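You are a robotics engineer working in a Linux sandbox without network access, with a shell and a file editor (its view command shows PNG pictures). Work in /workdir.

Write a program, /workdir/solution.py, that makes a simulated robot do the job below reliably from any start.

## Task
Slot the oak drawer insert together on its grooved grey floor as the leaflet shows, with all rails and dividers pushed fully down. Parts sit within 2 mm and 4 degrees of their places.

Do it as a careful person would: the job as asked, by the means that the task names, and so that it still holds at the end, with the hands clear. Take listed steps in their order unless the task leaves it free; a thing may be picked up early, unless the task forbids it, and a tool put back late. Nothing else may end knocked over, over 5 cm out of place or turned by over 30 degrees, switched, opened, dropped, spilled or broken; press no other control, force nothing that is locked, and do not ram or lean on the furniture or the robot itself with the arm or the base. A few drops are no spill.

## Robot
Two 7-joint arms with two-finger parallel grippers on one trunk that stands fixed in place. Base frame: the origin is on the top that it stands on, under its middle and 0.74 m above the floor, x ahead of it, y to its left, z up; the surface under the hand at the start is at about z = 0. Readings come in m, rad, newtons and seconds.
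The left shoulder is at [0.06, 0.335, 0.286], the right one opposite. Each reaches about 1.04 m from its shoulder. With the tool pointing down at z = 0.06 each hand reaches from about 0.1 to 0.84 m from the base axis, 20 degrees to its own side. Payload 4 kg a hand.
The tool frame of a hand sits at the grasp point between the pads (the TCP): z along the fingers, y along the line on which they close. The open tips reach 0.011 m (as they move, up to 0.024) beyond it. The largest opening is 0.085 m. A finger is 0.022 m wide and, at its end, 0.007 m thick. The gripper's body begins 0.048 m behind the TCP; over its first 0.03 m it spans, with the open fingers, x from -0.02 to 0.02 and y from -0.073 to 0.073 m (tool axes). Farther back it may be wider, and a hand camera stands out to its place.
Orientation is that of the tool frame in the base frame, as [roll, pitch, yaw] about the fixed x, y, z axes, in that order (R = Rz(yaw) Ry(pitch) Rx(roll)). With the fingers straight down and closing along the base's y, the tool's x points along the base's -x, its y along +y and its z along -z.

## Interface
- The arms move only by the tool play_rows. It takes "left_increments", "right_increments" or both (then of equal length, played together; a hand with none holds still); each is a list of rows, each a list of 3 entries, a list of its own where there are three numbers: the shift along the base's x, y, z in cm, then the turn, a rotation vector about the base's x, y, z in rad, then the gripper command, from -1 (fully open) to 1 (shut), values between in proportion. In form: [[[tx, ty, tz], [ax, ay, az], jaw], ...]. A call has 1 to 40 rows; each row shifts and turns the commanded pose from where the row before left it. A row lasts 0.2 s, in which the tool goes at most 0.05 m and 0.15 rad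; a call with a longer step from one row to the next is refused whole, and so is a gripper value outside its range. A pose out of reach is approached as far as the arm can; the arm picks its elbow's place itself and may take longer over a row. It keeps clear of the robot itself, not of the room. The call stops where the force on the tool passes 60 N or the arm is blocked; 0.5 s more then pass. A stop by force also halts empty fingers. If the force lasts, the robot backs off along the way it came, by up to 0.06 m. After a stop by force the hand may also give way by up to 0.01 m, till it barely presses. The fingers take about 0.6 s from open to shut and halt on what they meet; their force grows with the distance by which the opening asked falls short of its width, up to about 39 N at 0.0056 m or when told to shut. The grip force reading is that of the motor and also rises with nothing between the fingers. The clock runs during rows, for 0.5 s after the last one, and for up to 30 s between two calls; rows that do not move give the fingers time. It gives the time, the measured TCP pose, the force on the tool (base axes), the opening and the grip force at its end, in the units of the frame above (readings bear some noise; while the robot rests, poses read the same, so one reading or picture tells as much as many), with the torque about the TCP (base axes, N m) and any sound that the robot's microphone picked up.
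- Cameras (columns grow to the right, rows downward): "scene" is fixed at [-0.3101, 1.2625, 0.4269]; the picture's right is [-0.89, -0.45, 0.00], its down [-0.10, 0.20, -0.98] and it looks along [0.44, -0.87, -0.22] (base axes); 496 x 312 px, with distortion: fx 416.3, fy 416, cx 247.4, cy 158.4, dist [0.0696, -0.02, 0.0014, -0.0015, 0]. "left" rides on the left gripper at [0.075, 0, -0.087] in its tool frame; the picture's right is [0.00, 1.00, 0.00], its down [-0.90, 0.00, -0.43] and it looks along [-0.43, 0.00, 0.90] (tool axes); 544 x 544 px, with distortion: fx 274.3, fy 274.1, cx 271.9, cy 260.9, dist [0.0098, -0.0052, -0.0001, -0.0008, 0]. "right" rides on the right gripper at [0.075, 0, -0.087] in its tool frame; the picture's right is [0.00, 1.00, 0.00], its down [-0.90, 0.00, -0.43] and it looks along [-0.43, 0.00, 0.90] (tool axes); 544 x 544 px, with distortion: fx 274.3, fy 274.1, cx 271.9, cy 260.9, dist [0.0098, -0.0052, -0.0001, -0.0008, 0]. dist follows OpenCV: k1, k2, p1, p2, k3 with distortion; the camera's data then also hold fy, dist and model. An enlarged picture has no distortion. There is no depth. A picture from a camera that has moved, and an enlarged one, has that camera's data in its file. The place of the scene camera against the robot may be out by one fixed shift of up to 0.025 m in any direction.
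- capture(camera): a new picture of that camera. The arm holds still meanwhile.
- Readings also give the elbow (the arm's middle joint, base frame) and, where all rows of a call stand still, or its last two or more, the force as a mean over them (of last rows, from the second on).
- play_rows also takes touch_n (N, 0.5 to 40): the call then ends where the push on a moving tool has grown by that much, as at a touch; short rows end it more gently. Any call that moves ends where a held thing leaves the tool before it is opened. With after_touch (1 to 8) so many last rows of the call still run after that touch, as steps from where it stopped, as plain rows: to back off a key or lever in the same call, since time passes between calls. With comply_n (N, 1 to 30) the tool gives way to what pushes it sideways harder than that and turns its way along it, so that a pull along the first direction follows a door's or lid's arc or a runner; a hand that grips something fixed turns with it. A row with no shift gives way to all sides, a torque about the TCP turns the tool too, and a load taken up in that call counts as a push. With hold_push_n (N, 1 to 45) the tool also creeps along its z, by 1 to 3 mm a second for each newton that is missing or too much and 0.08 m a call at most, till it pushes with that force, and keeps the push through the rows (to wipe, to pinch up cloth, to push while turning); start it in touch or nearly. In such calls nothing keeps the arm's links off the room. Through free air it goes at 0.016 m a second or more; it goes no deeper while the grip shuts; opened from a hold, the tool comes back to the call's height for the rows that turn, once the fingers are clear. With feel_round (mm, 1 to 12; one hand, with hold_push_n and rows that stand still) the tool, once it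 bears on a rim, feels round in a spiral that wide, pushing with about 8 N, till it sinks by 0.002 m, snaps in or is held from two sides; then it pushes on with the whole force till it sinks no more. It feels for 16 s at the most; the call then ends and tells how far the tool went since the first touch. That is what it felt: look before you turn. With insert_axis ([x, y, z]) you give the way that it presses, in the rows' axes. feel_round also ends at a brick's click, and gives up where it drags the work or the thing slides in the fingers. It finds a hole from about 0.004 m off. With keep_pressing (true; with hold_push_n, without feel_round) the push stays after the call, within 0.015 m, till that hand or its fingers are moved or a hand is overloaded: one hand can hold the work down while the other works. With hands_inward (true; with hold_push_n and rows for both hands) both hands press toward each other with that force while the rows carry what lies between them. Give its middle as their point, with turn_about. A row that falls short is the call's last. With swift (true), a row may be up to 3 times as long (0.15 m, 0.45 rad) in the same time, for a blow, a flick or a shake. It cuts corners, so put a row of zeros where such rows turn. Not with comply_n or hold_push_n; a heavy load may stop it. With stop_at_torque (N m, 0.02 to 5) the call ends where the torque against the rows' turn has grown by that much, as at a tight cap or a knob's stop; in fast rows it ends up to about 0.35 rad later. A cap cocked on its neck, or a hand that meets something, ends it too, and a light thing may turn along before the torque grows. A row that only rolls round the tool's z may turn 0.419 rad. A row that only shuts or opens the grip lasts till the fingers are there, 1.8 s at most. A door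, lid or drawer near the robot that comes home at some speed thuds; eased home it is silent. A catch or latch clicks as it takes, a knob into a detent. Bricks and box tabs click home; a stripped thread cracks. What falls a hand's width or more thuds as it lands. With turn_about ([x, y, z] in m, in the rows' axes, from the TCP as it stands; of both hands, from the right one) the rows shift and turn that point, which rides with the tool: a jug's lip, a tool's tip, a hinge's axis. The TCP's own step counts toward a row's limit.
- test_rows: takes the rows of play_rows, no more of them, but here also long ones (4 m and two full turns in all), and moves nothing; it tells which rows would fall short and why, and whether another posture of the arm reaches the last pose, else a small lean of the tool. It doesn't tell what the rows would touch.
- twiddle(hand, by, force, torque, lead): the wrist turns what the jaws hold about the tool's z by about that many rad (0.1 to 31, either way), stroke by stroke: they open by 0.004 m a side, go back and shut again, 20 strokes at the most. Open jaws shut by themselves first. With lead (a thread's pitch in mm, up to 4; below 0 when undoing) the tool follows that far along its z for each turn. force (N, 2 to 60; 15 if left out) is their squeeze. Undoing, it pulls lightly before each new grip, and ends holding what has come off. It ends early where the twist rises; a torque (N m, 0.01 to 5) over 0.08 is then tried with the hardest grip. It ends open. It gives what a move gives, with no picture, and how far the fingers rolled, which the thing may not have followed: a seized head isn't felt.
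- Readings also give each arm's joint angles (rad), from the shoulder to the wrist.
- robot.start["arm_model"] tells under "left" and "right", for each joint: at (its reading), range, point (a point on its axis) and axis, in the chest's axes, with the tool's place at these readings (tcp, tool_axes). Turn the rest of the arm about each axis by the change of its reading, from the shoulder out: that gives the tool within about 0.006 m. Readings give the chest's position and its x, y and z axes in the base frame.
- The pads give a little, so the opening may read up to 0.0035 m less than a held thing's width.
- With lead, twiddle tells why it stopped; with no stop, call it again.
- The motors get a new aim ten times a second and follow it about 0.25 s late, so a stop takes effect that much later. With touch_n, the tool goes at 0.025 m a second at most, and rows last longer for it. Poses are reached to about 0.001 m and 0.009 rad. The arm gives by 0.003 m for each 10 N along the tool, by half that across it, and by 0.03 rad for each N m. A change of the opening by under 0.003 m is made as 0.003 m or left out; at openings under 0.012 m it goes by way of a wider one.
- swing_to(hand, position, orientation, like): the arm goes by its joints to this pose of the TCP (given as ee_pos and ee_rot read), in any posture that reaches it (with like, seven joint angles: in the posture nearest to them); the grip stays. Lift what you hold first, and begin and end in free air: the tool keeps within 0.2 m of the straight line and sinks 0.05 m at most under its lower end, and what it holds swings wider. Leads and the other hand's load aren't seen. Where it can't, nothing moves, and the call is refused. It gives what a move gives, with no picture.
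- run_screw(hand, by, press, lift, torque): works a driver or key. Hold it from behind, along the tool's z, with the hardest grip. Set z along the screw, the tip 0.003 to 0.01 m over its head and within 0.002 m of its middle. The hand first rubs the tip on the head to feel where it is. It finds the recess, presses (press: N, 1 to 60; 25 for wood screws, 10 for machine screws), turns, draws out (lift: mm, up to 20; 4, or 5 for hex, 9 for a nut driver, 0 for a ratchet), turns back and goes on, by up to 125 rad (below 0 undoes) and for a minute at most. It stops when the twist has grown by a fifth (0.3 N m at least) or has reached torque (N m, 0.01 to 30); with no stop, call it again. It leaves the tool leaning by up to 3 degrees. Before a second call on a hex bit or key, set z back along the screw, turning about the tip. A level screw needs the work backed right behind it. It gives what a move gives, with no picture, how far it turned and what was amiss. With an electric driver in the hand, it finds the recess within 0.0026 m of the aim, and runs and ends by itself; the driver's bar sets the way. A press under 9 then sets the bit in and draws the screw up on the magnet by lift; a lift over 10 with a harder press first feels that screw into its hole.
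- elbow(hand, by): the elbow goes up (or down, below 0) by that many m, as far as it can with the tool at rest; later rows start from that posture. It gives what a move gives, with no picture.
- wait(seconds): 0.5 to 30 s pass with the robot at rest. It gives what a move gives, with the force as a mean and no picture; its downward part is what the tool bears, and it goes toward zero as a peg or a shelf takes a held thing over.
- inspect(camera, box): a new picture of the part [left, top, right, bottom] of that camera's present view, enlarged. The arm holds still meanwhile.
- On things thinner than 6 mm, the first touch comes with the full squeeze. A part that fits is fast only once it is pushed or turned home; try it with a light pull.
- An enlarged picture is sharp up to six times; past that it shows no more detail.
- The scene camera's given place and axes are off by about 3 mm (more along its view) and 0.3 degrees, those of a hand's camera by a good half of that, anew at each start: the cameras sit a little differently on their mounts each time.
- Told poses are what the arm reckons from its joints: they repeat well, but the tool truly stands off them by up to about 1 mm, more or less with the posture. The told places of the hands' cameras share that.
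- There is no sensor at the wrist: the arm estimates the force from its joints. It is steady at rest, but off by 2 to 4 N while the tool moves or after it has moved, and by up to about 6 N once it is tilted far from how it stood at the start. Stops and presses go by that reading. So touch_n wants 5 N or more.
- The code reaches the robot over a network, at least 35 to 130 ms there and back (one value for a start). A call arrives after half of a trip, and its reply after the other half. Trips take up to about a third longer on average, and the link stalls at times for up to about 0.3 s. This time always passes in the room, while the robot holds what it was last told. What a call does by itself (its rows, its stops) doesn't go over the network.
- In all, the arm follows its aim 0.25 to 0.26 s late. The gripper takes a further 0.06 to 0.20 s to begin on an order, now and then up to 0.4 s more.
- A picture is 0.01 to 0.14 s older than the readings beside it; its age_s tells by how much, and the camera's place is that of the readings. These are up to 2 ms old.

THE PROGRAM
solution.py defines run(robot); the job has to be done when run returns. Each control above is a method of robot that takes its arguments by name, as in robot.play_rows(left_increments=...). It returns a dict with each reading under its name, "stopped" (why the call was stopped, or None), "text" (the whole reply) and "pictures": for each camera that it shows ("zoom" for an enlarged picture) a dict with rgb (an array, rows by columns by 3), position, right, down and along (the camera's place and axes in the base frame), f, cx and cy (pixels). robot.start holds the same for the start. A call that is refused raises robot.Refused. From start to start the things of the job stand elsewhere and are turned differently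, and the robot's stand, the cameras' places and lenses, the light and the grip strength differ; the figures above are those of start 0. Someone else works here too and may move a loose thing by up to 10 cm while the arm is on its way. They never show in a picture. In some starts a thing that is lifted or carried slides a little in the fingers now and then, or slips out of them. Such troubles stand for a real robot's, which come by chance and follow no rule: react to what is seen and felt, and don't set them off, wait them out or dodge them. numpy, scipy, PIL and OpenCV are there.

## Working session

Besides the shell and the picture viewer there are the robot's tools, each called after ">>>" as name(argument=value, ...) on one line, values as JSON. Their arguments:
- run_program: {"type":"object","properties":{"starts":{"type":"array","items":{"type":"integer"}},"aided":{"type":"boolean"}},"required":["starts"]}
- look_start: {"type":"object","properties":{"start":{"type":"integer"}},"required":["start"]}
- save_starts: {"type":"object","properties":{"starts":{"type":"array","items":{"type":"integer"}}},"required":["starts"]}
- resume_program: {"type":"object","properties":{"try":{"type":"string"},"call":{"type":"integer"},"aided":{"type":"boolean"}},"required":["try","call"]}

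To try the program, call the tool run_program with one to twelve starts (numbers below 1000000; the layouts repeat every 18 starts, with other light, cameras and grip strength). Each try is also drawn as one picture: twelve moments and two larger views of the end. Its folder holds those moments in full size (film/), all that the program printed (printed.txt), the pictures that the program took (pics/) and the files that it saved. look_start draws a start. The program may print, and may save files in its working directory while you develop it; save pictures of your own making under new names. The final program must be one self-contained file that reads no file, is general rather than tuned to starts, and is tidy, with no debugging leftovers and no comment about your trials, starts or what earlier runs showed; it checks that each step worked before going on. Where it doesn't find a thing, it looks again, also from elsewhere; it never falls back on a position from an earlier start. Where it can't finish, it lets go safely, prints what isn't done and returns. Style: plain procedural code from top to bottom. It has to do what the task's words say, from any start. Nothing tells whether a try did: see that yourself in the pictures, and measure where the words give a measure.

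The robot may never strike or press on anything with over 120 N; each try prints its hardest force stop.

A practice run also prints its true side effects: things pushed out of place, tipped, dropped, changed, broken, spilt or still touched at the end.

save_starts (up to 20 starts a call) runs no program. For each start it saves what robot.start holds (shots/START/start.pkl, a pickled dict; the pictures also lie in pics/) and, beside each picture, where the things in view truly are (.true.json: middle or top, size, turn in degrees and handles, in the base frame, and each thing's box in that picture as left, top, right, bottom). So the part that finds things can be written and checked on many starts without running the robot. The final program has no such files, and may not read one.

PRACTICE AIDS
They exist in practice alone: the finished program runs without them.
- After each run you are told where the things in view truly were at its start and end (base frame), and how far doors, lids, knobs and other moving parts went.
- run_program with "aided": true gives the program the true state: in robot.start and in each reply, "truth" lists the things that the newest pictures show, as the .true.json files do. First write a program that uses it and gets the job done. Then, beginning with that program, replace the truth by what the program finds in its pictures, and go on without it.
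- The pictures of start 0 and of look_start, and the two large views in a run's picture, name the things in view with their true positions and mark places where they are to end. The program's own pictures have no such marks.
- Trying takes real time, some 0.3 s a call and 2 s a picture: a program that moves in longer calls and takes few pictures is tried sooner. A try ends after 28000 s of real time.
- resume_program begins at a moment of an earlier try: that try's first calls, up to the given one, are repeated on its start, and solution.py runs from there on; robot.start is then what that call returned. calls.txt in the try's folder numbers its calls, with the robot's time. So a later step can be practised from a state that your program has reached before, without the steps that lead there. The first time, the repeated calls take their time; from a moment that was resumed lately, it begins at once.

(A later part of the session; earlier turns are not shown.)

View /tmp/p.png

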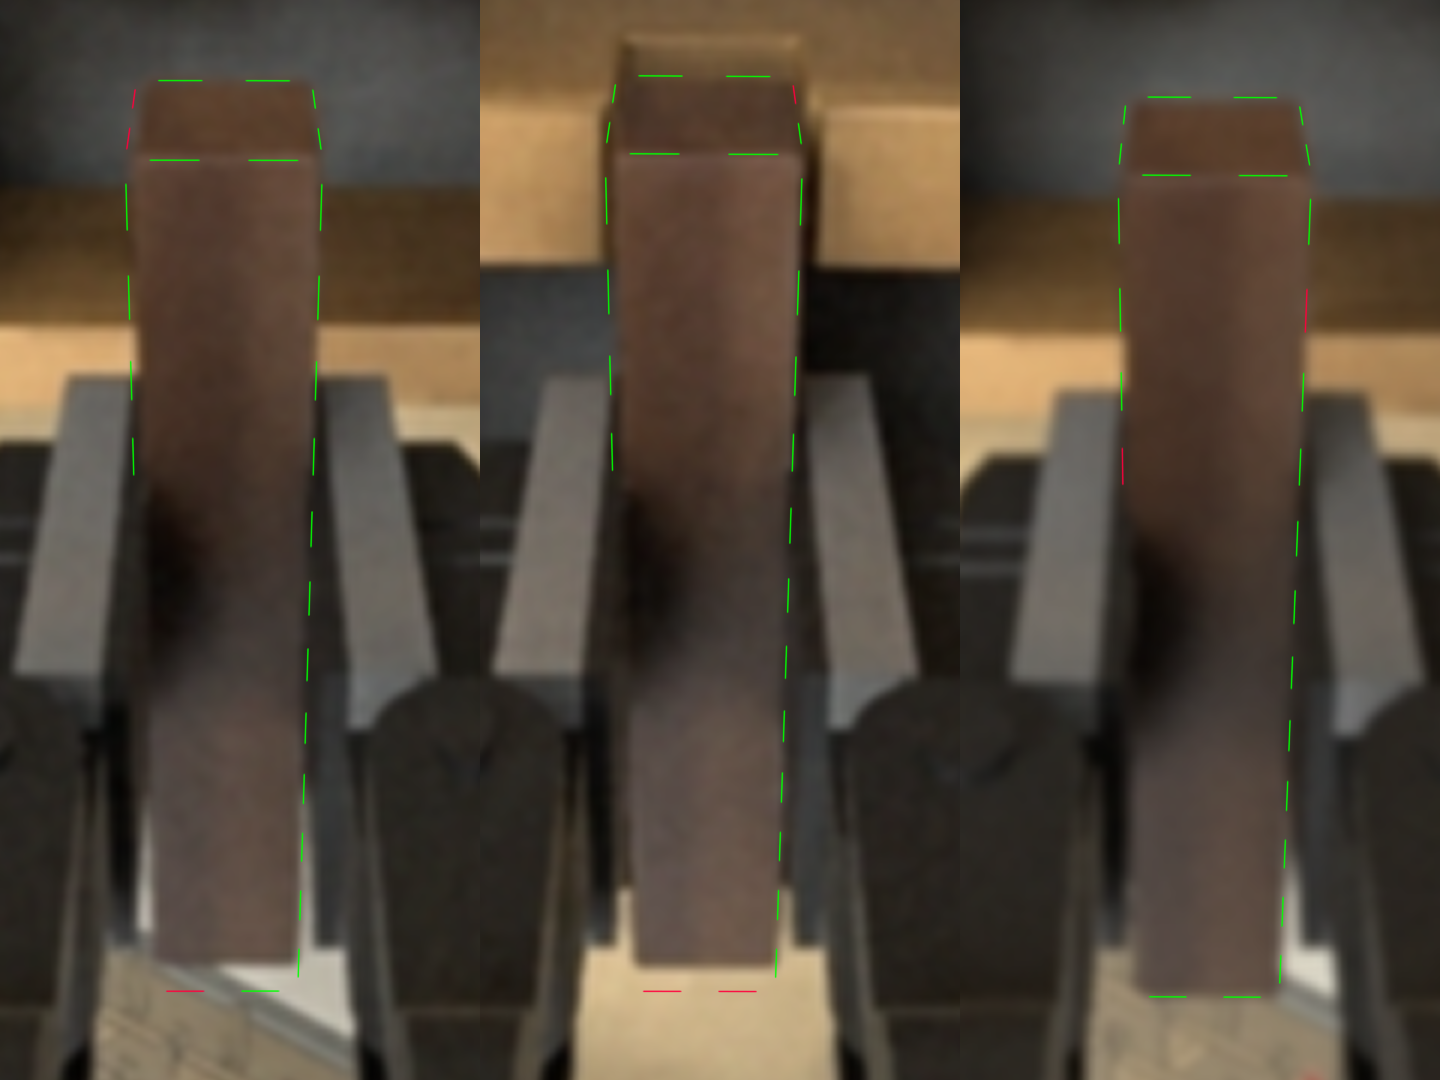

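```bash
cd /workdir && awk '/\[picture 424/{p=1} p' runs/018_start57/log.txt | grep -v 'travel' | awk '/down/{l=$0; next} {if(l!="")print l; l=""; print}' | cut -c1-150 | head -90; echo; awk '/\[picture 219/{p=1} /\[picture 266/{p=0} p' runs/018_start59/log.txt | grep -v 'travel' | awk '/down/{l=$0; next} {if(l!="")print l; l=""; print}' | cut -c1-150
```

```text
   [picture 424 left ]
   grip [ 0.01  0.22 -0.11] mm [-0.  -1.5 -0.1] mrad [0.84 0.11]
   floor [-0.32 -0.08 -0.33] mm [2.2 0.9 0.4] mrad 0.85 seat [0.25 0.01 0.  ] mm [ 0.   0.  -1.5] mrad
   attempt 0 height -0.1 [0.0005 0.0032]
== take right divider    [198.1  16.1  22.4] yaw 122.34 tilt 0.23 cost 0.24 at [0.     0.     0.0265] way [ 0.  0. -1.] depth 0.02 opening 0.026000000
   [picture 431 right ]
   sight [ 0.93 -0.03 -0.17] mm [ 0.2 -0.5  0.7] mrad 0.88
   [picture 433 right ]
   sight [ 0.82  0.1  -0.22] mm [-0.1 -2.2  0.6] mrad 0.96
   at grasp [ 0.43  0.06 -0.08] mm [-4.1  4.8  6.8] mrad [ 0.6 -1.2  1.1]
   closed 0.0118 28.1 [ 0.6 -1.2  1.5]
   [picture 438 right ]
   grip [0.35 0.2  0.1 ] mm [-0.   1.3 -0.1] mrad [0.83 0.14]
== slot right ('divider', 80, -60) 0.21 0.026000000000000002
   [picture 440 right ]
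   grip [-1.2  -0.33  0.19] mm [ 0.   0.1 -0.6] mrad [0.71 0.14]
   floor [ 0.54 -0.9   0.04] mm [-0.2 -1.6  0.3] mrad 0.78 seat [-0.06  0.01 -0.  ] mm [ 0.  0. -4.] mrad
   [picture 442 right ]
   slide? 0.66 [-0.17 -0.24 -0.7 ] mm [ 0.1  5.6 -2.5] mrad [0.68 0.14]
   grip [ 0.24 -0.05 -0.18] mm [ 0.  -0.4 -0.2] mrad [0.66 0.14]
   floor [ 0.12  0.07 -0.16] mm [-0.  -2.9  0.5] mrad 0.8 seat [-0.05  0.1   0.  ] mm [ 0.   0.  -2.3] mrad
      down [ 0.51 -0.6  -3.58] mm [ 4.5 -1.  -7.1] mrad 8.2 [ 0.6 -2.6 14.2]
   attempt 0 height 3.6 [0.0041 0.0068]
   [picture 466 right ]
   slide? 0.42 [4.58 0.36 1.48] mm [ -0.  -56.5   0.8] mrad [0.69 0.14]
   grip [4.58 0.36 1.48] mm [ -0.  -56.5   0.8] mrad [0.69 0.14]
   floor [ 0.24  0.26 -0.08] mm [-3.4  0.1  1.8] mrad 0.73 seat [-0.33 -0.15  0.  ] mm [-0.  -0.  -5.3] mrad
== line up again [-2.99  1.05  1.2 ] mm [  1.8 -60.1  -0.4] mrad
   [picture 468 right ]
   slide? 0.52 [-5.05 -0.53 -4.79] mm [-0.1 52.  -1.1] mrad [0.71 0.14]
   grip [-5.05 -0.53 -4.79] mm [-0.1 52.  -1.1] mrad [0.71 0.14]
   floor [ 0.14 -0.05  0.13] mm [-0.7  1.7 -0.9] mrad 0.8 seat [-0.35 -0.26  0.  ] mm [-0.  -0.  -0.8] mrad
   [picture 470 right ]
   slide? 0.66 [ -9.8    0.06 -11.01] mm [  0.1 353.5   3.2] mrad [0.66 0.15]
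   grip [-0.11 -0.2  -0.16] mm [ 0.  -0.3 -0.4] mrad [0.66 0.14]
   floor [-0.11 -0.3  -0.11] mm [-1.6 -0.8  0.8] mrad 0.81 seat [-0.39 -0.3   0.  ] mm [-0.  -0.  -4.2] mrad
      down [-0.43 -0.53 -0.07] mm [ 4.2  0.4 -0.5] mrad 8.4 [-3.2 -4.7 17.3]
   [picture 494 right ]
   slide? 0.61 [ 2.69 -0.21  4.56] mm [  0.2 -46.9  -1.5] mrad [0.77 0.13]
   grip [ 2.69 -0.21  4.56] mm [  0.2 -46.9  -1.5] mrad [0.77 0.13]
   floor [-0.61  0.6   0.16] mm [-2.   0.3 -0.5] mrad 0.76 seat [-0.31  0.    0.  ] mm [-0.  -0.   0.5] mrad
   attempt 2 height 4.8 [0.0051 0.0413]
   [picture 496 right ]
   slide? 0.69 [-0.85  0.27 -1.7 ] mm [-0.2 52.1  0.7] mrad [0.72 0.14]
   grip [0.37 0.15 0.09] mm [-0.   0.8  0.4] mrad [0.69 0.14]
   floor [ 0.57 -0.14 -0.06] mm [-4.   0.6 -0.4] mrad 0.77 seat [-0.39 -0.02 -0.  ] mm [-0.  -0.  -0.7] mrad
      down [-0.25 -0.57 -3.79] mm [ 4.8 -0.2 -2.9] mrad 10.1 [ 2.5 -2.  19.1]
   attempt 3 height 3.8 [0.0036 0.0054]
   [picture 506 right ]
   slide? 0.63 [ 2.33 -0.21  1.31] mm [  0.2 -42.4  -0. ] mrad [0.76 0.13]
   grip [ 2.33 -0.21  1.31] mm [  0.2 -42.4  -0. ] mrad [0.76 0.13]
   floor [ 1.61 -4.26 -0.06] mm [-2.4 -0.  -8. ] mrad 0.75 seat [-0.43 -0.03  0.  ] mm [-0.   0.  -3.2] mrad
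== line up again [-7.78  0.15  5.65] mm [ -1.5 -90.6   9.1] mrad
   [picture 508 right ]
   slide? 0.57 [-6.21  0.48 -5.68] mm [-0.1 47.5  1.6] mrad [0.71 0.15]
   grip [-6.21  0.48 -5.68] mm [-0.1 47.5  1.6] mrad [0.71 0.15]
   floor [ 0.04 -1.02  0.14] mm [-0.2 -0.9 -4.3] mrad 0.82 seat [-0.62 -0.29 -0.  ] mm [-0.   0.   0.9] mrad
   [picture 510 right ]
   slide? 0.64 [ 1.85 -0.52  1.02] mm [ 0.3  9.1 -0.1] mrad [0.7  0.15]
   grip [ 1.21 -0.41 -0.2 ] mm [ 0.1  1.  -0.4] mrad [0.64 0.14]
   floor [ 0.27 -0.16  0.06] mm [-1.7 -1.4  0.1] mrad 0.8 seat [-0.59 -0.24  0.  ] mm [-0. -0. -1.] mrad
      down [-1.26 -0.46  0.54] mm [-0.1 -3.6 -0.6] mrad 10.2 [-6.4 -7.4 23.6]
   [picture 535 right ]
   slide? 0.69 [ 0.62 -0.1   0.53] mm [-0.1  0.  -1.6] mrad [0.7  0.13]
   grip [ 0.36 -0.09  0.21] mm [-0.   1.1 -0.2] mrad [0.69 0.12]
   floor [-0.44 -1.    0.05] mm [-3.2  2.6 -4.9] mrad 0.72 seat [-0.21  0.2   0.  ] mm [-0.   0.  -7.6] mrad
   attempt 5 height -0.1 [0.0004 0.0133]
   [picture 539 right ]
   [picture 541 right ]
   [picture 543 right ]
   seat ('cross rail', -125, 0) [-0.69  0.34 -0.11] mm [-2.5 -1.2 -1.4] mrad 0.81 True
   seat ('cross rail', 125, 0) [-0.38  0.59 -0.02] mm [ 9.6 -0.5  0.1] mrad 0.82 True
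   seat ('cross rail', 35, 0) [-0.47  0.49  0.1 ] mm [ 6.8 -0.7  0.5] mrad 0.82 True
   seat ('long rail', 0, 30) [-0.08  0.2  -0.32] mm [1.1 1.  1.4] mrad 0.86 True
   seat ('long rail', 0, -30) [-0.7   0.31 -0.31] mm [-4.  -0.1  2.9] mrad 0.87 True
   seat ('long rail', 0, 90) [-0.41  0.18 -0.3 ] mm [-6.1  1.6  1.3] mrad 0.82 True
   seat ('long rail', 0, -90) [-0.77  0.07 -0.35] mm [-12.5  -1.3   2.5] mrad 0.88 True
   seat ('divider', -70, 60) [0.33 0.7  0.4 ] mm [ 4.4 -1.4 -1.2] mrad 0.82 True
   seat ('divider', -70, -60) [-0.17  0.28  0.19] mm [ 1.4 -5.1  0.9] mrad 0.79 True
   seat ('divider', -20, 0) [0.14 0.64 0.15] mm [8.8 0.6 1.8] mrad 0.75 True
   seat ('divider', 80, -60) [0.54 0.37 0.16] mm [ 5.  -6.5 -0.3] mrad 0.78 True
cpu 64.088532749

   [picture 219 left ]
   grip [-0.26 -0.42 -0.75] mm [ 0.1  1.6 -3.8] mrad [0.81 0.33]
== slot left ('long rail', 0, -90) 0.07 0.026000000000000002
   [picture 221 left ]
   grip [-0.61  0.21 -0.99] mm [-0.   5.7 -0.4] mrad [0.75 0.33]
   floor [-0.28 -0.33 -0.17] mm [ 2.3 -1.  -1.6] mrad 0.81 seat [ 0.1  -0.31  0.  ] mm [ 0.  -0.  -0.7] mrad
   [picture 223 left ]
   grip [ 0.33  0.81 -0.55] mm [-0.   4.7  0.3] mrad [0.71 0.3 ]
   floor [ 0.25  0.2  -0.24] mm [ 1.7 -0.4  1.6] mrad 0.8 seat [ 0.13 -0.24  0.  ] mm [-0.  -0.   0.1] mrad
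      down [-0.13  0.17 -2.94] mm [-1.   3.6  1.4] mrad 8.5 [-2.6  3.6 15.5]
   attempt 0 height 2.9 [0.0031 0.0052]
   [picture 247 left ]
   grip [-0.58 -0.35 -0.66] mm [0.  4.2 0.2] mrad [0.71 0.32]
   floor [ 0.05 -0.22 -0.75] mm [ 1.8  0.  -0.4] mrad 0.78 seat [ 0.08 -0.14  0.  ] mm [ 0.   0.  -0.8] mrad
      down [ 0.35  0.32 -2.66] mm [-1.  -0.2 -0.1] mrad 8.4 [-3.5  4.4 18.6]
   attempt 1 height 2.7 [0.0028 0.0023]
   [picture 256 left ]
   grip [ 0.11  0.14 -0.63] mm [-0.   2.7  1.3] mrad [0.74 0.32]
   floor [-0.03  0.18 -0.39] mm [-0.   0.6 -0.5] mrad 0.76 seat [ 0.05  0.02 -0.  ] mm [ 0. -0. -0.] mrad
      down [-0.06  0.2  -1.39] mm [-7.3 -0.4 -3. ] mrad 8.6 [-3.1  4.5 18.2]
   [picture 264 left ]
   grip [-0.06 -0.39 -0.27] mm [ 0.   2.4 -0. ] mrad [0.75 0.32]
   floor [-0.16 -0.28 -0.2 ] mm [-6.8  1.4  1.1] mrad 0.74 seat [0.14 0.09 0.  ] mm [-0.  -0.  -0.1] mrad
   attempt 2 height 0.3 [0.0007 0.0024]
== take left long rail  [326.2 378.   32. ] yaw 2.70 tilt 0.18 cost 1.09 at [0.007  0.     0.0265] way [ 0.  0. -1.] depth 0.02 opening 0.026000000000
   [picture 269 left ]
   sight [ 0.38  0.08 -0.3 ] mm [ 0.7 -1.  -0.2] mrad 0.93
   [picture 271 left ]
   sight [ 0.28  0.   -0.6 ] mm [-1.3 -1.4 -0.4] mrad 0.86
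   at grasp [0.18 0.41 0.47] mm [-0.2  3.4  4.8] mrad [-1.9  0.7  0.1]
   closed 0.0119 30.8 [-1.8  0.7  0. ]
   stopped stopped in row 5 (left hand): the held thing left the tool; the commanded pose is now the measured one
!! TROUBLE a long rail slipped out of the fingers
   [picture 279 right ]
   [picture 281 right ]
   [picture 283 right ]
   [picture 285 right ]
   [picture 287 right ]
   [picture 289 right ]
   [picture 292 left ]
   [picture 294 left ]
   [picture 296 left ]
   [picture 298 left ]
   [picture 300 left ]
   [picture 302 left ]
   [picture 304 left ]
   [picture 306 left ]
   [picture 308 left ]
tried 1 [('l', 0.84, 2.32), ('d', 0.9, 1.02), ('d', 0.86, 0.91), ('d', 0.87, 0.59), ('d', 0.83, 0.33)]
floor      [284.5 109.1   6. ] yaw 98.39 tilt 0.01 [ 0.78 15.25]
cross rail [302.7 -14.5  32.5] yaw -171.61 tilt 0.01 [0.82 5.42]
cross rail [279.4 143.8  32.5] yaw -171.61 tilt 0.01 [0.82 5.31]
cross rail [266.2 232.8  32.5] yaw -171.61 tilt 0.01 [0.83 5.54]
long rail  [314.1 113.5  34.5] yaw 98.39 tilt 0.01 [0.8  7.01]
long rail  [254.8 104.7  34.5] yaw 98.39 tilt 0.01 [0.83 7.51]
long rail  [373.5 122.3  34.5] yaw 98.39 tilt 0.01 [0.61 5.99]
long rail  [326.8 377.4  31.6] yaw 2.92 tilt 0.19 [0.84 6.63]
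divider    [ 178.2 -246.4    6.5] yaw -45.81 tilt 91.33 [0.9  2.53]
divider    [ 135.4 -135.3   22.9] yaw 32.72 tilt 0.23 [0.86 2.54]
divider    [ 372.5 -357.4   32.6] yaw -164.44 tilt 0.65 [0.87 1.63]
divider    [ 498.1 -346.6   32. ] yaw 137.93 tilt 0.64 [0.84 1.05]
trunk      [0. 0. 0.] yaw 0.00 tilt 0.00 [0.24 6.89]
cross rack [ 375.5 -265.7    0.1] yaw -0.04 tilt 0.02 [ 0.75 19.06]
long rack  [325.4 402.5  -0.1] yaw 2.77 tilt 0.00 [ 0.82 16.82]
leaflet    [478.7  64.5   6.2] yaw -89.98 tilt 29.23 [0.64 3.07]
stand      [478.7  64.5   6.2] yaw -89.98 tilt 29.23 [0.17 5.61]
wall       [478.7  64.5   6.2] yaw -89.98 tilt 1.16 [0.01 0.19]
   [picture 310 left ]
   [picture 312 left ]
   [picture 314 left ]
   seat ('cross rail', -125, 0) [ 0.09 -0.76  0.16] mm [-10.4  -2.1  -0.3] mrad 0.81 True
   seat ('cross rail', 35, 0) [-0.24 -0.44 -0.11] mm [-6.6  0.2  1.1] mrad 0.86 True
   seat ('cross rail', 125, 0) [-0.2  -0.36 -0.22] mm [-2.3  1.1  1.1] mrad 0.82 True
   seat ('long rail', 0, -30) [ 0.39  0.38 -0.35] mm [-11.   -1.2  -0.3] mrad 0.85 True
   seat ('long rail', 0, 30) [ 0.29  0.38 -0.32] mm [-10.5  -0.9  -0.6] mrad 0.88 True
   seat ('long rail', 0, -90) [ 0.83  0.8  -0.44] mm [-4.4 -0.5 -0.5] mrad 0.87 True
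== take right long rail  [326.8 377.4  31.6] yaw 2.92 tilt 0.19 cost 1.92 at [-0.0045  0.      0.0368] way [ 0.4794  0.     -0.8776] depth 0.012 openi
   REFUSED swing_to it found no way there; nothing moved
   [picture 320 right ]
   sight [-0.43  0.57 -0.61] mm [ 2.8  0.8 -1. ] mrad 0.94
   [picture 322 right ]
   sight [-0.64  0.71 -0.51] mm [ 0.1  0.9 -1.2] mrad 0.94
   at grasp [ 0.26 -0.34 -0.65] mm [ 2.   0.4 -3.5] mrad [ 0.7  0.8 -0.8]
   closed 0.0119 30.7 [ 0.7  1.2 -0.7]
   [picture 327 right ]
   grip [ 0.32 -0.02 -0.  ] mm [-0.  -3.7 -1.9] mrad [0.86 0.39]
== slot right ('long rail', 0, 90) 0.37 0.026000000000000002
   [picture 329 right ]
   grip [ 0.17  0.61 -0.89] mm [-0.4 -1.  -1.9] mrad [0.83 0.41]
   floor [ 1.26  0.75 -0.83] mm [-2.5 -1.5 -0.1] mrad 0.85 seat [0.07 0.17 0.  ] mm [-0.  -0.   1.2] mrad
   [picture 331 right ]
   grip [ 0.28 -0.   -0.18] mm [-0.2 -3.2 -0.5] mrad [0.88 0.41]
   floor [ 0.16  0.04 -0.71] mm [-5.7 -0.2 -1. ] mrad 0.87 seat [0.01 0.26 0.  ] mm [-0.  -0.   1.7] mrad
      down [-0.44  0.    0.23] mm [-4.9  3.8 -3.5] mrad 6.9 [ 0.7 -1.4 14. ]
   [picture 355 right ]
   grip [-0.4  -0.06  0.22] mm [-0.1 -4.   1. ] mrad [0.9  0.38]
   floor [-0.21  0.2  -0.25] mm [-3.1 -0.1  1. ] mrad 0.9 seat [-0.16  0.06  0.  ] mm [0.  0.  0.6] mrad
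   attempt 0 height -0.3 [0.0008 0.0054]
   [picture 359 right ]
   [picture 361 right ]
   [picture 363 right ]
   seat ('cross rail', -125, 0) [ 0.55 -0.39  0.48] mm [-6.8 -2.  -0.7] mrad 0.87 True
   seat ('cross rail', 35, 0) [ 0.78 -0.14  0.37] mm [-5.  -0.5 -0.1] mrad 0.88 True
   seat ('cross rail', 125, 0) [ 0.66 -0.22  0.07] mm [-4.  -0.5  0.6] mrad 0.86 True
   seat ('long rail', 0, -30) [ 0.03 -0.29 -0.18] mm [-4.4 -0.8  1.1] mrad 0.89 True
   seat ('long rail', 0, 30) [ 0.07 -0.15 -0.15] mm [-2.2 -0.5  0.9] mrad 0.87 True
   seat ('long rail', 0, -90) [ 0.19 -0.14 -0.13] mm [ 5.5 -0.1  1.3] mrad 0.85 True
   seat ('long rail', 0, 90) [ 0.45  0.16 -0.14] mm [-6.6  0.3  1.1] mrad 0.87 True
== take left divider    [ 135.4 -135.3   22.9] yaw 32.72 tilt 0.23 cost 0.0 at [0.     0.     0.0265] way [ 0.  0. -1.] depth 0.02 opening 0.026000000
   [picture 369 left ]
   sight [-0.58  0.78 -0.45] mm [ 0.8  1.4 -1.9] mrad 0.93
   [picture 371 left ]
   sight [-0.5   1.08 -0.66] mm [ 0.7  1.8 -1.6] mrad 0.94
   at grasp [0.23 0.43 0.41] mm [ 0.5 -0.1  0.9] mrad [-1.9  0.6 -1.2]
   closed 0.0119 30.9 [-1.9  0.6 -1. ]
   [picture 376 left ]
   grip [ 0.32  0.15 -0.2 ] mm [-0.   0.8  0.1] mrad [0.77 0.14]
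== slot left ('divider', -70, -60) 0.01 0.026000000000000002
   [picture 378 left ]
   grip [ 0.52  0.39 -0.15] mm [-0.   0.8  0.1] mrad [0.73 0.14]
   floor [-1.16 -0.43 -0.64] mm [-0.5  0.   0.8] mrad 0.77 seat [-0.09 -0.05  0.  ] mm [-0. -0. -1.] mrad
   [picture 380 left ]
   grip [ 0.36  0.06 -0.3 ] mm [-0.   0.8  0.9] mrad [0.78 0.14]
   floor [ 0.07  0.13 -0.68] mm [-0.8 -1.4 -0.5] mrad 0.76 seat [-0.05 -0.09  0.  ] mm [ 0.  -0.   0.6] mrad
      down [0.04 0.6  0.1 ] mm [-2.9  1.6  3.3] mrad 7.6 [-3.3  1.8 11.8]
   [picture 404 left ]
   grip [-0.22  0.21  0.21] mm [-0.  -1.6 -0.2] mrad [0.73 0.13]
   floor [ 0.16 -0.8  -0.32] mm [-2.6 -4.6 -1.8] mrad 0.79 seat [0.37 0.11 0.  ] mm [ 0.  -0.   2.5] mrad
   attempt 0 height 0.5 [0.0007 0.0065]
== take right divider    [ 498.1 -346.6   32. ] yaw 137.93 tilt 0.64 cost 0.0 at [0.     0.     0.0265] way [ 0.  0. -1.] depth 0.02 opening 0.0260000
   [picture 411 right ]
   sight [ 0.07 -0.37  0.09] mm [ 0.2  0.1 -0.6] mrad 0.73
   [picture 413 right ]
   sight [ 0.38 -0.6  -0.18] mm [-0.2 -1.   2.1] mrad 0.77
   at grasp [ 0.06 -0.26 -0.23] mm [-0.7  0.7 -1.1] mrad [-0.4 -0.1 -0.4]
   closed 0.0119 30.7 [-0.2  0.1 -0.2]
   [picture 418 right ]
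   grip [-0.42 -0.11 -0.14] mm [0.  0.4 0.2] mrad [0.73 0.14]
== slot right ('divider', -70, 60) 0.01 0.026000000000000002
   [picture 420 right ]
   slide? 0.68 [-0.44  0.35  0.66] mm [ 0.  37.1 -0.4] mrad [0.75 0.15]
   grip [ 0.64  0.27 -0.03] mm [-0.   1.1 -0.2] mrad [0.68 0.14]
   floor [ 0.34  0.63 -0.58] mm [ 0.4 -1.4  0.2] mrad 0.85 seat [0.05 0.04 0.  ] mm [ 0.  0. -4.] mrad
   [picture 422 right ]
   grip [ 0.14  0.1  -0.46] mm [-0.   1.9  0.2] mrad [0.76 0.14]
   floor [ 0.4  -0.15 -0.61] mm [ 1.6 -0.8  1. ] mrad 0.84 seat [ 0.16  0.13 -0.  ] mm [ 0.  -0.  -3.9] mrad
      down [ 0.43 -0.49 -0.03] mm [ 2.8  1.  -0.9] mrad 8.1 [-0.8 -4.8 16.3]
   [picture 446 right ]
   grip [-0.32  0.23 -0.2 ] mm [-0.  -0.4  0.1] mrad [0.87 0.13]
   floor [-0.11 -0.13 -0.64] mm [ 2.3 -2.   1.1] mrad 0.81 seat [0.17 0.2  0.  ] mm [-0.   0.  -0.2] mrad
   attempt 0 height 0.5 [0.0007 0.0041]
   [picture 450 right ]
   [picture 452 right ]
   [picture 454 right ]
   seat ('cross rail', -125, 0) [ 0.52 -0.42 -0.05] mm [-6.8 -0.7 -1.4] mrad 0.83 True
   seat ('cross rail', 35, 0) [-0.54 -0.21 -0.11] mm [ 2.2 -0.7 -2.6] mrad 0.81 True
   seat ('cross rail', 125, 0) [ 0.08 -0.37 -0.24] mm [ 1.  -1.5 -1.9] mrad 0.83 True
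   seat ('long rail', 0, -30) [ 0.32  0.02 -0.42] mm [-4.6  0.8  3.2] mrad 0.9 True
   seat ('long rail', 0, 30) [ 0.05 -0.28 -0.38] mm [-5.   1.1  2.1] mrad 0.88 True
   seat ('long rail', 0, -90) [ 0.09 -0.29 -0.37] mm [2.5 0.4 1.7] mrad 0.86 True
   seat ('long rail', 0, 90) [ 0.28  0.17 -0.39] mm [-9.7  1.3  2.7] mrad 0.86 True
   seat ('divider', -70, -60) [ 0.13 -0.4   0.04] mm [0.  4.6 2.4] mrad 0.83 True
   seat ('divider', -70, 60) [-0.34 -0.01  0.04] mm [4.3 6.2 3.6] mrad 0.85 True
< truncated lines 247-305 >
...t 0.00 [0.83 1.61]
divider    [286.9  89.5  34.3] yaw -171.63 tilt 0.00 [0.83 1.77]
divider    [ 188.2 -340.5   10.9] yaw 57.05 tilt 85.69 [0.87 1.74]
trunk      [0. 0. 0.] yaw 0.00 tilt 0.00 [0.25 7.88]
cross rack [ 375.1 -265.6   -0.2] yaw 0.01 tilt 0.01 [ 0.73 16.94]
long rack  [324.8 402.5  -0.1] yaw -177.21 tilt 0.02 [ 0.8  20.16]
leaflet    [478.4  64.3   5.8] yaw -90.00 tilt 29.22 [0.74 3.09]
stand      [478.4  64.3   5.8] yaw -90.00 tilt 29.22 [0.15 4.95]
wall       [478.4  64.3   5.8] yaw -90.00 tilt 1.15 [0.06 0.39]
   [picture 543 left ]
   [picture 545 left ]
   [picture 547 left ]
   seat ('cross rail', -125, 0) [ 0.54 -0.3   0.21] mm [-1.6 -1.9  0.1] mrad 0.81 True
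   seat ('cross rail', 35, 0) [ 0.58 -0.35  0.  ] mm [-10.2  -0.6   1.2] mrad 0.84 True
   seat ('cross rail', 125, 0) [ 0.44 -0.5  -0.14] mm [-12.9   2.    0.3] mrad 0.82 True
   seat ('long rail', 0, -30) [ 0.54 -0.77 -0.32] mm [-7.3  0.7  0.2] mrad 0.85 True
   seat ('long rail', 0, 30) [ 0.07 -0.08 -0.12] mm [ 2.5  0.9 -0.4] mrad 0.8 True
   seat ('long rail', 0, -90) [-0.05 -0.43 -0.4 ] mm [-2.2  0.4  1.3] mrad 0.86 True
   seat ('long rail', 0, 90) [ 0.   -0.18 -0.13] mm [5.5 1.4 0.7] mrad 0.85 True
   seat ('divider', -70, -60) [-0.78 -0.15  0.24] mm [-0.8  3.5  1.3] mrad 0.8 True
   seat ('divider', -70, 60) [-0.46  0.16  0.05] mm [2.1 4.1 0.3] mrad 0.83 True
   seat ('divider', -20, 0) [ 0.08  0.01 -0.04] mm [-2.7  2.1  1.8] mrad 0.82 True
== take right divider    [ 188.2 -340.5   10.9] yaw 57.05 tilt 85.69 cost 5.39 at [0.     0.0146 0.019 ] way [ 0.     -0.8776 -0.4794] depth 0.0095 op
   [picture 551 right ]
   sight [ 0.13 -0.62 -0.36] mm [ 1.  -0.8  2.4] mrad 0.94
   [picture 553 right ]
   sight [ 0.19 -0.49 -0.37] mm [ 1.6 -0.7  2.9] mrad 0.89
   at grasp [0.45 0.29 0.53] mm [-0.7 -4.2 -6.5] mrad [-1.8  0.5  2. ]
   closed 0.0721 30.8 [-0.9 -0.1 -0.3]
   [picture 558 right ]
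   grip [-0.66  0.37 -0.55] mm [ 0.9 -0.4 -0.7] mrad [0.8  0.26]
== aside right divider    [ 150. -120.    6.] yaw 180.00 tilt 90.00 0.41
   stopped stopped in row 3 (right hand): the force on the tool changed by as much as was asked; the commanded pose now lies on the row's line, as far
== take left divider    [ 149.8 -119.9    7. ] yaw 179.83 tilt 90.11 cost 3.24 at [ 0.      0.0173 -0.007 ] way [ 0. -1.  0.] depth 0.0095 opening 0.0
   [picture 569 left ]
   sight [ 0.62 -0.23  0.09] mm [-0.8  0.7 -2.2] mrad 0.9
   [picture 571 left ]
   sight [ 0.57 -1.16 -0.17] mm [ 1.1  1.4 -4.5] mrad 0.88
   at grasp [-0.16  0.84 -0.02] mm [ 1.8  6.  -5.4] mrad [-1.2  1.   0.4]
   closed 0.0475 30.9 [-1.5  1.5  1.4]
   [picture 576 left ]
   grip [ 0.5  -0.51  0.84] mm [-2.2 -0.1  0. ] mrad [0.83 0.18]
== meeting [ 0.3995 -0.1716  0.1673] [-0.     -0.6951 -0.7189]
   [picture 578 left ]
   grip [-0.49 -0.49  0.56] mm [ 2.5 -0.3  0. ] mrad [0.81 0.18]
== take right divider    [ 399.7 -190.5  160.2] yaw -0.20 tilt 46.18 cost 0.17 at [0.     0.     0.0265] way [ 0.  0. -1.] depth 0.02 opening 0.026000
   [picture 581 right ]
   sight [-0.87  1.53 -0.27] mm [ 1.1 -0.9  5. ] mrad 0.89
   [picture 583 right ]
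   sight [-0.78  1.23 -0.35] mm [ 1.2 -1.   3. ] mrad 0.85
   at grasp [ 0.58  0.25 -0.14] mm [-2.4  4.4  2.4] mrad [-0.6  1.5  0.7]
   closed 0.0119 31.0 [-2.1  2.2  0.3]
== slot right ('divider', 80, -60) 0.16 0.026000000000000002
   stopped stopped (right hand): the held thing left the tool; the commanded pose is now the measured one
!! TROUBLE a divider slipped out of the fingers
   [picture 593 right ]
   [picture 595 right ]
   [picture 597 right ]
   [picture 599 right ]
   [picture 601 right ]
   [picture 603 right ]
   [picture 606 left ]
   [picture 608 left ]
   [picture 610 left ]
   [picture 612 left ]
   [picture 614 left ]
   [picture 616 left ]
   [picture 618 left ]
   [picture 620 left ]
   [picture 622 left ]
tried 1 [('d', 0.82, 0.65)]
floor      [283.7 109.1   5.8] yaw 98.40 tilt 0.01 [ 0.76 13.84]
cross rail [302.  -14.6  32.3] yaw -171.60 tilt 0.01 [0.79 4.49]
cross rail [278.6 143.7  32.3] yaw -171.60 tilt 0.01 [0.75 4.62]
cross rail [265.5 232.7  32.3] yaw -171.60 tilt 0.01 [0.77 4.91]
long rail  [313.4 113.5  34.3] yaw 98.40 tilt 0.01 [0.77 6.66]
long rail  [254.1 104.7  34.3] yaw 98.40 tilt 0.01 [0.88 6.92]
long rail  [372.8 122.2  34.3] yaw 98.40 tilt 0.01 [0.82 6.43]
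long rail  [194.7  95.9  34.3] yaw 98.40 tilt 0.01 [0.82 7.19]
divider    [353.3  48.6  34.3] yaw -171.60 tilt 0.01 [0.7  1.54]
divider    [234.6  31.1  34.3] yaw -171.60 tilt 0.01 [0.83 1.78]
divider    [286.7  89.3  34.3] yaw -171.60 tilt 0.01 [0.82 1.65]
divider    [ 309.1 -175.4   15.2] yaw 55.65 tilt 88.93 [0.82 2.04]
trunk      [0. 0. 0.] yaw 0.00 tilt 0.00 [0.28 7.9 ]
cross rack [ 374.9 -265.7   -0.1] yaw 0.04 tilt 0.01 [ 0.75 17.24]
long rack  [324.5 402.2  -0.2] yaw -177.19 tilt 0.01 [ 0.8  19.57]
leaflet    [478.2  64.6   5.7] yaw -90.00 tilt 29.28 [0.73 3.09]
stand      [478.2  64.6   5.7] yaw -90.00 tilt 29.28 [0.16 5.65]
wall       [478.2  64.6   5.7] yaw -90.00 tilt 1.20 [0.03 0.58]
   [picture 624 left ]
   [picture 626 left ]
   [picture 628 left ]
   seat ('cross rail', -125, 0) [ 0.65 -0.55  0.21] mm [-3.6 -1.3  0.5] mrad 0.83 True
   seat ('cross rail', 35, 0) [ 0.47 -0.56  0.11] mm [-13.6   1.1   1.7] mrad 0.84 True
   seat ('cross rail', 125, 0) [ 0.5  -0.41 -0.08] mm [-4.5  3.2 -0. ] mrad 0.79 True
   seat ('long rail', 0, -30) [ 0.76 -0.65 -0.36] mm [-6.9  0.5  0.5] mrad 0.85 True
   seat ('long rail', 0, 30) [ 0.5   0.17 -0.27] mm [5.6 2.1 0.7] mrad 0.87 True
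   seat ('long rail', 0, -90) [ 0.22 -0.3  -0.58] mm [0.2 0.4 1.7] mrad 0.86 True
   seat ('long rail', 0, 90) [ 0.32 -0.   -0.39] mm [0.4 2.2 1.7] mrad 0.83 True
   seat ('divider', -70, -60) [-0.68 -0.26  0.22] mm [ 1.8 -0.4  6.8] mrad 0.79 True
   seat ('divider', -70, 60) [-0.3   0.04  0.12] mm [ 2.2  3.8 -1.2] mrad 0.82 True
   seat ('divider', -20, 0) [ 0.08 -0.19  0.04] mm [-4.1  2.5 -0.7] mrad 0.82 True
== take left divider    [ 309.1 -175.4   15.2] yaw 55.65 tilt 88.93 cost 3.53 at [0.     0.0111 0.012 ] way [ 0. -1.  0.] depth 0.0095 opening 0.085
   [picture 631 left ]
   sight [ 0.43  0.01 -0.3 ] mm [0.9 0.1 2.8] mrad 0.79
   [picture 633 left ]
   sight [ 0.56 -0.51 -0.45] mm [ 1.1 -0.3  4.3] mrad 0.81
   at grasp [ 0.36  0.17 -0.07] mm [-5.  -3.4 -0.3] mrad [-1.7  2.3 -0.2]
   closed 0.0721 31.0 [-1.8  2.  -0.1]
   [picture 638 left ]
   grip [-0.73 -0.1   0.6 ] mm [4.2 0.2 0. ] mrad [0.78 0.29]
== meeting [ 0.3888 -0.2009  0.1615] [ 1.     -0.0042  0.0003]
   [picture 641 left ]
   grip [ 0.55 -0.53  0.68] mm [ 1.8  0.2 -0.1] mrad [0.76 0.3 ]
== take right divider    [ 400.  -190.9  159.9] yaw 90.92 tilt 86.02 cost 0.37 at [0.     0.     0.0265] way [ 0.  0. -1.] depth 0.02 opening 0.026000
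   [picture 644 right ]
   sight [-0.1   0.92 -0.74] mm [ 1.5 -1.  -5.4] mrad 0.92
   [picture 646 right ]
   sight [-0.33  1.   -0.89] mm [ 2.3 -1.1 -7.1] mrad 0.89
   at grasp [ 0.27  0.31 -0.49] mm [ 0.7 -1.6  5.6] mrad [-2.2  2.3  0.9]
   closed 0.0119 31.0 [-2.2  1.4  0.7]
== slot right ('divider', 80, -60) 0.09 0.026000000000000002
   [picture 656 right ]
   grip [-0.21 -0.59 -0.23] mm [ 0.1 -0.7 -0.3] mrad [0.72 0.13]
   floor [ 0.68 -0.59 -0.25] mm [-2.  -3.4  0.3] mrad 0.83 seat [ 0.05 -0.2   0.  ] mm [ 0.  -0.  -1.4] mrad
   [picture 658 right ]
   grip [-0.45 -0.18 -0.07] mm [ 0.  -1.3 -0.5] mrad [0.73 0.13]
   floor [-0.2   0.46 -0.68] mm [-1.9 -4.4  1.5] mrad 0.84 seat [-0.39 -0.15  0.  ] mm [ 0. -0. -3.] mrad
      down [  0.25   0.67 -32.44] mm [ 0.7 -5.1  1.5] mrad 7.0 [-3.5 -2.7 10. ]
   attempt 0 height 32.4 [0.0327 0.0008]
   [picture 672 right ]
   grip [ 0.09 -0.17 -0.04] mm [ 0.  -1.1 -0.6] mrad [0.81 0.13]
   floor [ 0.21 -0.15 -0.71] mm [-2.5 -3.5 -1. ] mrad 0.82 seat [-0.33 -0.09  0.  ] mm [ 0.  -0.  -3.5] mrad
      down [  0.02   0.49 -32.27] mm [-2.2 -0.6  3.6] mrad 8.7 [-3.4 -4.8 12. ]
   attempt 1 height 32.3 [0.0327 0.0073]
   [picture 681 right ]
   grip [ 0.24 -0.06 -0.02] mm [ 0.  -0.8 -0.5] mrad [0.82 0.13]
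   floor [-0.09 -0.25 -0.96] mm [-2.  -2.2  0.2] mrad 0.83 seat [-0.34 -0.24  0.  ] mm [0.  0.  0.8] mrad
      down [  0.4    0.31 -32.93] mm [2.6 0.1 5.6] mrad 9.6 [-2.3 -9.2 14.9]
   attempt 2 height 32.9 [0.033  0.0084]
   [picture 690 right ]
   grip [-0.13  0.2   0.11] mm [-0.  -1.4 -0.9] mrad [0.8  0.13]
   floor [ 0.8  -0.11 -0.84] mm [-2.  -3.3  2.4] mrad 0.82 seat [-0.41 -0.24  0.  ] mm [0.  0.  2.2] mrad
      down [-0.    0.76 -3.43] mm [-0.5 -1.2 -0.7] mrad 9.8 [-4.2 -5.6 13.8]
   attempt 3 height 3.4 [0.0039 0.0021]
   [picture 709 right ]
   grip [-0.01 -0.08  0.05] mm [-0.  -0.8  0.2] mrad [0.72 0.13]
   floor [-0.21 -0.22 -0.73] mm [-2.6 -1.1 -1.4] mrad 0.83 seat [-0.46 -0.06  0.  ] mm [-0.   0.   1.2] mrad
      down [ 0.59  1.   -3.41] mm [0.4 0.5 0.6] mrad 11.0 [-9.9 -7.2 17.4]
   attempt 4 height 3.4 [0.0035 0.0033]
   [picture 719 right ]
   grip [-0.06 -0.12  0.  ] mm [ 0.  -0.8 -0.3] mrad [0.73 0.12]
   floor [-0.6  -2.45 -1.02] mm [ -4.2  -2.1 -10.6] mrad 0.79 seat [-0.56  0.    0.  ] mm [-0.  0.  3.] mrad
      down [-0.63  0.22 -3.53] mm [ 0.3 -0.7  4.1] mrad 12.0 [-6.4 -8.2 19.4]
   attempt 5 height 3.5 [0.0036 0.0022]
   [picture 729 right ]
   grip [-0.13  0.18  0.  ] mm [-0.  -0.9  0.1] mrad [0.72 0.12]
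   floor [ 0.44 -0.4  -0.5 ] mm [-1.7  0.1 -0.5] mrad 0.81 seat [-0.46 -0.35  0.  ] mm [0.  0.  0.7] mrad
      down [ 0.33  0.68 -3.03] mm [-8.8  2.9  1.2] mrad 11.8 [-8.7 -9.6 21.4]
   attempt 6 height 3.0 [0.0033 0.0106]
   [picture 739 right ]
   grip [-0.15  0.27  0.01] mm [-0.  -0.8 -0.3] mrad [0.73 0.13]
   floor [ 0.9  -2.87 -0.72] mm [-3.3 -1.1 -6.6] mrad 0.81 seat [-0.52 -0.14  0.  ] mm [-0.   0.  -0.1] mrad
== line up again [-8.58  0.24  0.37] mm [ 2.1  6.4 12.1] mrad
   [picture 741 right ]
   grip [ 0.14 -0.37 -0.14] mm [ 0.   0.1 -0.2] mrad [0.71 0.13]
   floor [ 0.2  -1.15 -0.88] mm [-2.7 -3.7 -3.8] mrad 0.85 seat [-0.48 -0.23  0.  ] mm [-0.  -0.   9.5] mrad
!! TROUBLE a divider does not go in
== aside right divider    [390.  -80.   22.5] yaw 0.00 tilt 0.00 0.43
   stopped stopped in row 3 (right hand): the force on the tool changed by as much as was asked; the commanded pose now lies on the row's line, as far
   [picture 750 right ]
   [picture 752 right ]
   [picture 754 right ]
   [picture 756 right ]
   [picture 758 right ]
   [picture 760 right ]
   [picture 763 left ]
   [picture 765 left ]
   [picture 767 left ]
   [picture 769 left ]
   [picture 771 left ]
   [picture 773 left ]
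   [picture 775 left ]
   [picture 777 left ]
   [picture 779 left ]
tried 0 [('d', 0.84, 0.85)]
floor      [291.2 111.6   5.9] yaw 97.14 tilt 0.00 [ 0.76 13.65]
cross rail [306.7 -12.5  32.4] yaw -172.86 tilt 0.00 [0.77 4.77]
cross rail [286.8 146.3  32.4] yaw -172.86 tilt 0.00 [0.78 5.06]
cross rail [275.6 235.6  32.4] yaw -172.86 tilt 0.00 [0.77 4.98]
long rail  [320.9 115.3  34.4] yaw 97.14 tilt 0.00 [0.81 6.86]
long rail  [261.4 107.8  34.4] yaw 97.14 tilt 0.00 [0.86 7.27]
long rail  [380.5 122.8  34.4] yaw 97.14 tilt 0.00 [0.72 6.23]
long rail  [201.9 100.4  34.4] yaw 97.14 tilt 0.00 [0.82 7.65]
divider    [359.4  49.6  34.4] yaw -172.86 tilt 0.00 [0.78 1.48]
divider    [240.3  34.6  34.4] yaw -172.86 tilt 0.00 [0.83 1.79]
divider    [293.6  91.7  34.4] yaw -172.86 tilt 0.00 [0.82 1.7 ]
divider    [390.6 -80.2  22.5] yaw 0.27 tilt 0.07 [0.85 2.49]
trunk      [0. 0. 0.] yaw 0.00 tilt 0.00 [0.28 8.55]
cross rack [ 374.9 -265.8    0.1] yaw -0.02 tilt 0.02 [ 0.75 19.33]
long rack  [324.6 402.   -0.2] yaw -177.19 tilt 0.01 [ 0.81 18.85]
leaflet    [478.2  64.4   5.9] yaw -90.00 tilt 28.84 [0.68 3.18]
stand      [478.2  64.4   5.9] yaw -90.00 tilt 28.84 [0.19 5.11]
wall       [478.2  64.4   5.9] yaw -90.00 tilt 0.77 [0.02 0.19]
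   [picture 781 left ]
   [picture 783 left ]
   [picture 785 left ]
   seat ('cross rail', -125, 0) [ 0.61 -0.75  0.27] mm [-9.4 -0.7 -0.4] mrad 0.76 True
   seat ('cross rail', 35, 0) [ 0.44 -0.25  0.15] mm [-3.3 -0.3  0.8] mrad 0.84 True
   seat ('cross rail', 125, 0) [ 0.46 -0.22  0.12] mm [-4.3  0.4  0.5] mrad 0.8 True
   seat ('long rail', 0, -30) [-0.08 -0.55 -0.45] mm [-0.3 -1.   1.3] mrad 0.84 True
   seat ('long rail', 0, 30) [-0.25 -0.09 -0.28] mm [ 4.7 -0.8 -1.2] mrad 0.83 True
   seat ('long rail', 0, -90) [ 0.71 -0.75 -0.53] mm [-0.4 -0.9 -0.7] mrad 0.87 True
   seat ('long rail', 0, 90) [-0.05 -0.1  -0.61] mm [ 1.   0.6 -0.1] mrad 0.85 True
   seat ('divider', -70, -60) [-0.75 -0.31  0.34] mm [-1.1  7.3 -2.6] mrad 0.77 True
   seat ('divider', -70, 60) [-0.48 -0.1   0.32] mm [-7.7  6.7  1. ] mrad 0.79 True
   seat ('divider', -20, 0) [0.16 0.05 0.09] mm [ 2.6 -2.7  3.9] mrad 0.79 True
== take left divider    [390.6 -80.2  22.5] yaw 0.27 tilt 0.07 cost 0.35 at [0.     0.     0.0265] way [ 0.  0. -1.] depth 0.02 opening 0.026000000000
   [picture 788 left ]
   sight [ 0.1   1.08 -0.31] mm [ 2.8 -0.3  0.5] mrad 0.84
   [picture 790 left ]
   sight [ 0.17  0.54 -0.44] mm [ 2.6 -1.   1.2] mrad 0.87
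   at grasp [-0.18 -0.13 -0.85] mm [1.8 1.9 2.4] mrad [-2.5  2.1 -0.1]
   closed 0.0119 31.1 [-2.5  2.1 -0.2]
   [picture 795 left ]
   grip [ 0.16 -0.57 -0.13] mm [ 0.1 -1.  -1.5] mrad [0.88 0.13]
== slot left ('divider', 80, -60) 0.28 0.026000000000000002
   [picture 797 left ]
   grip [-0.01  0.17 -0.11] mm [-0.  -0.9 -0.3] mrad [0.83 0.13]
   floor [ 0.62 -1.03 -0.72] mm [-0.2 -1.5  0.8] mrad 0.81 seat [ 0.08 -0.28  0.  ] mm [-0.   0.  11.1] mrad
   [picture 799 left ]
   grip [0.01 0.33 0.03] mm [-0.  -1.4 -0.4] mrad [0.83 0.12]
   floor [ 0.29  0.18 -0.84] mm [-2.2 -3.6  0.2] mrad 0.83 seat [-0.03 -0.37  0.  ] mm [0.  0.  8.2] mrad
      down [ 0.02 -0.3   0.43] mm [ 3.1  0.9 -1.5] mrad 7.6 [-5.4  0.2 19.6]
   [picture 823 left ]
   grip [-0.24  0.21  0.41] mm [-0.  -2.3 -0.4] mrad [0.74 0.13]
   floor [-0.14  0.24 -0.39] mm [-2.6  0.2  1.2] mrad 0.74 seat [-0.19 -0.25  0.  ] mm [-0.   0.   3.7] mrad
   attempt 0 height -0.2 [0.0003 0.0035]
   [picture 827 left ]
   [picture 829 left ]
   [picture 831 left ]
   seat ('cross rail', -125, 0) [-0.87 -0.6   0.04] mm [-8.6  0.3 -0.2] mrad 0.75 True
   seat ('cross rail', 35, 0) [ 0.55 -0.36 -0.14] mm [-4.6  1.4  0.6] mrad 0.81 True
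   seat ('cross rail', 125, 0) [-1.12 -0.44 -0.27] mm [-4.9  1.4  0.2] mrad 0.83 True
   seat ('long rail', 0, -30) [-0.08 -0.28 -0.61] mm [ 0.5 -2.2  1.2] mrad 0.87 True
   seat ('long rail', 0, 30) [-0.09  0.03 -0.45] mm [ 1.8 -0.7 -1.5] mrad 0.83 True
   seat ('long rail', 0, -90) [ 0.69 -0.78 -0.69] mm [-2.  -1.1 -0.6] mrad 0.88 True
   seat ('long rail', 0, 90) [ 0.09  0.06 -0.69] mm [-0.4  0.1 -0.6] mrad 0.85 True
   seat ('divider', -70, -60) [-0.69 -0.29  0.09] mm [-4.   8.6 -0.4] mrad 0.79 True
   seat ('divider', -70, 60) [-0.2   0.27 -0.  ] mm [ 5.1  2.9 -0.2] mrad 0.79 True
   seat ('divider', -20, 0) [ 0.22  0.03 -0.2 ] mm [ 0.4 -0.2  2.7] mrad 0.81 True
   seat ('divider', 80, -60) [-0.85 -0.49 -0.01] mm [ 6.9 -2.2  1.9] mrad 0.79 True
cpu 187.70066912800002
```

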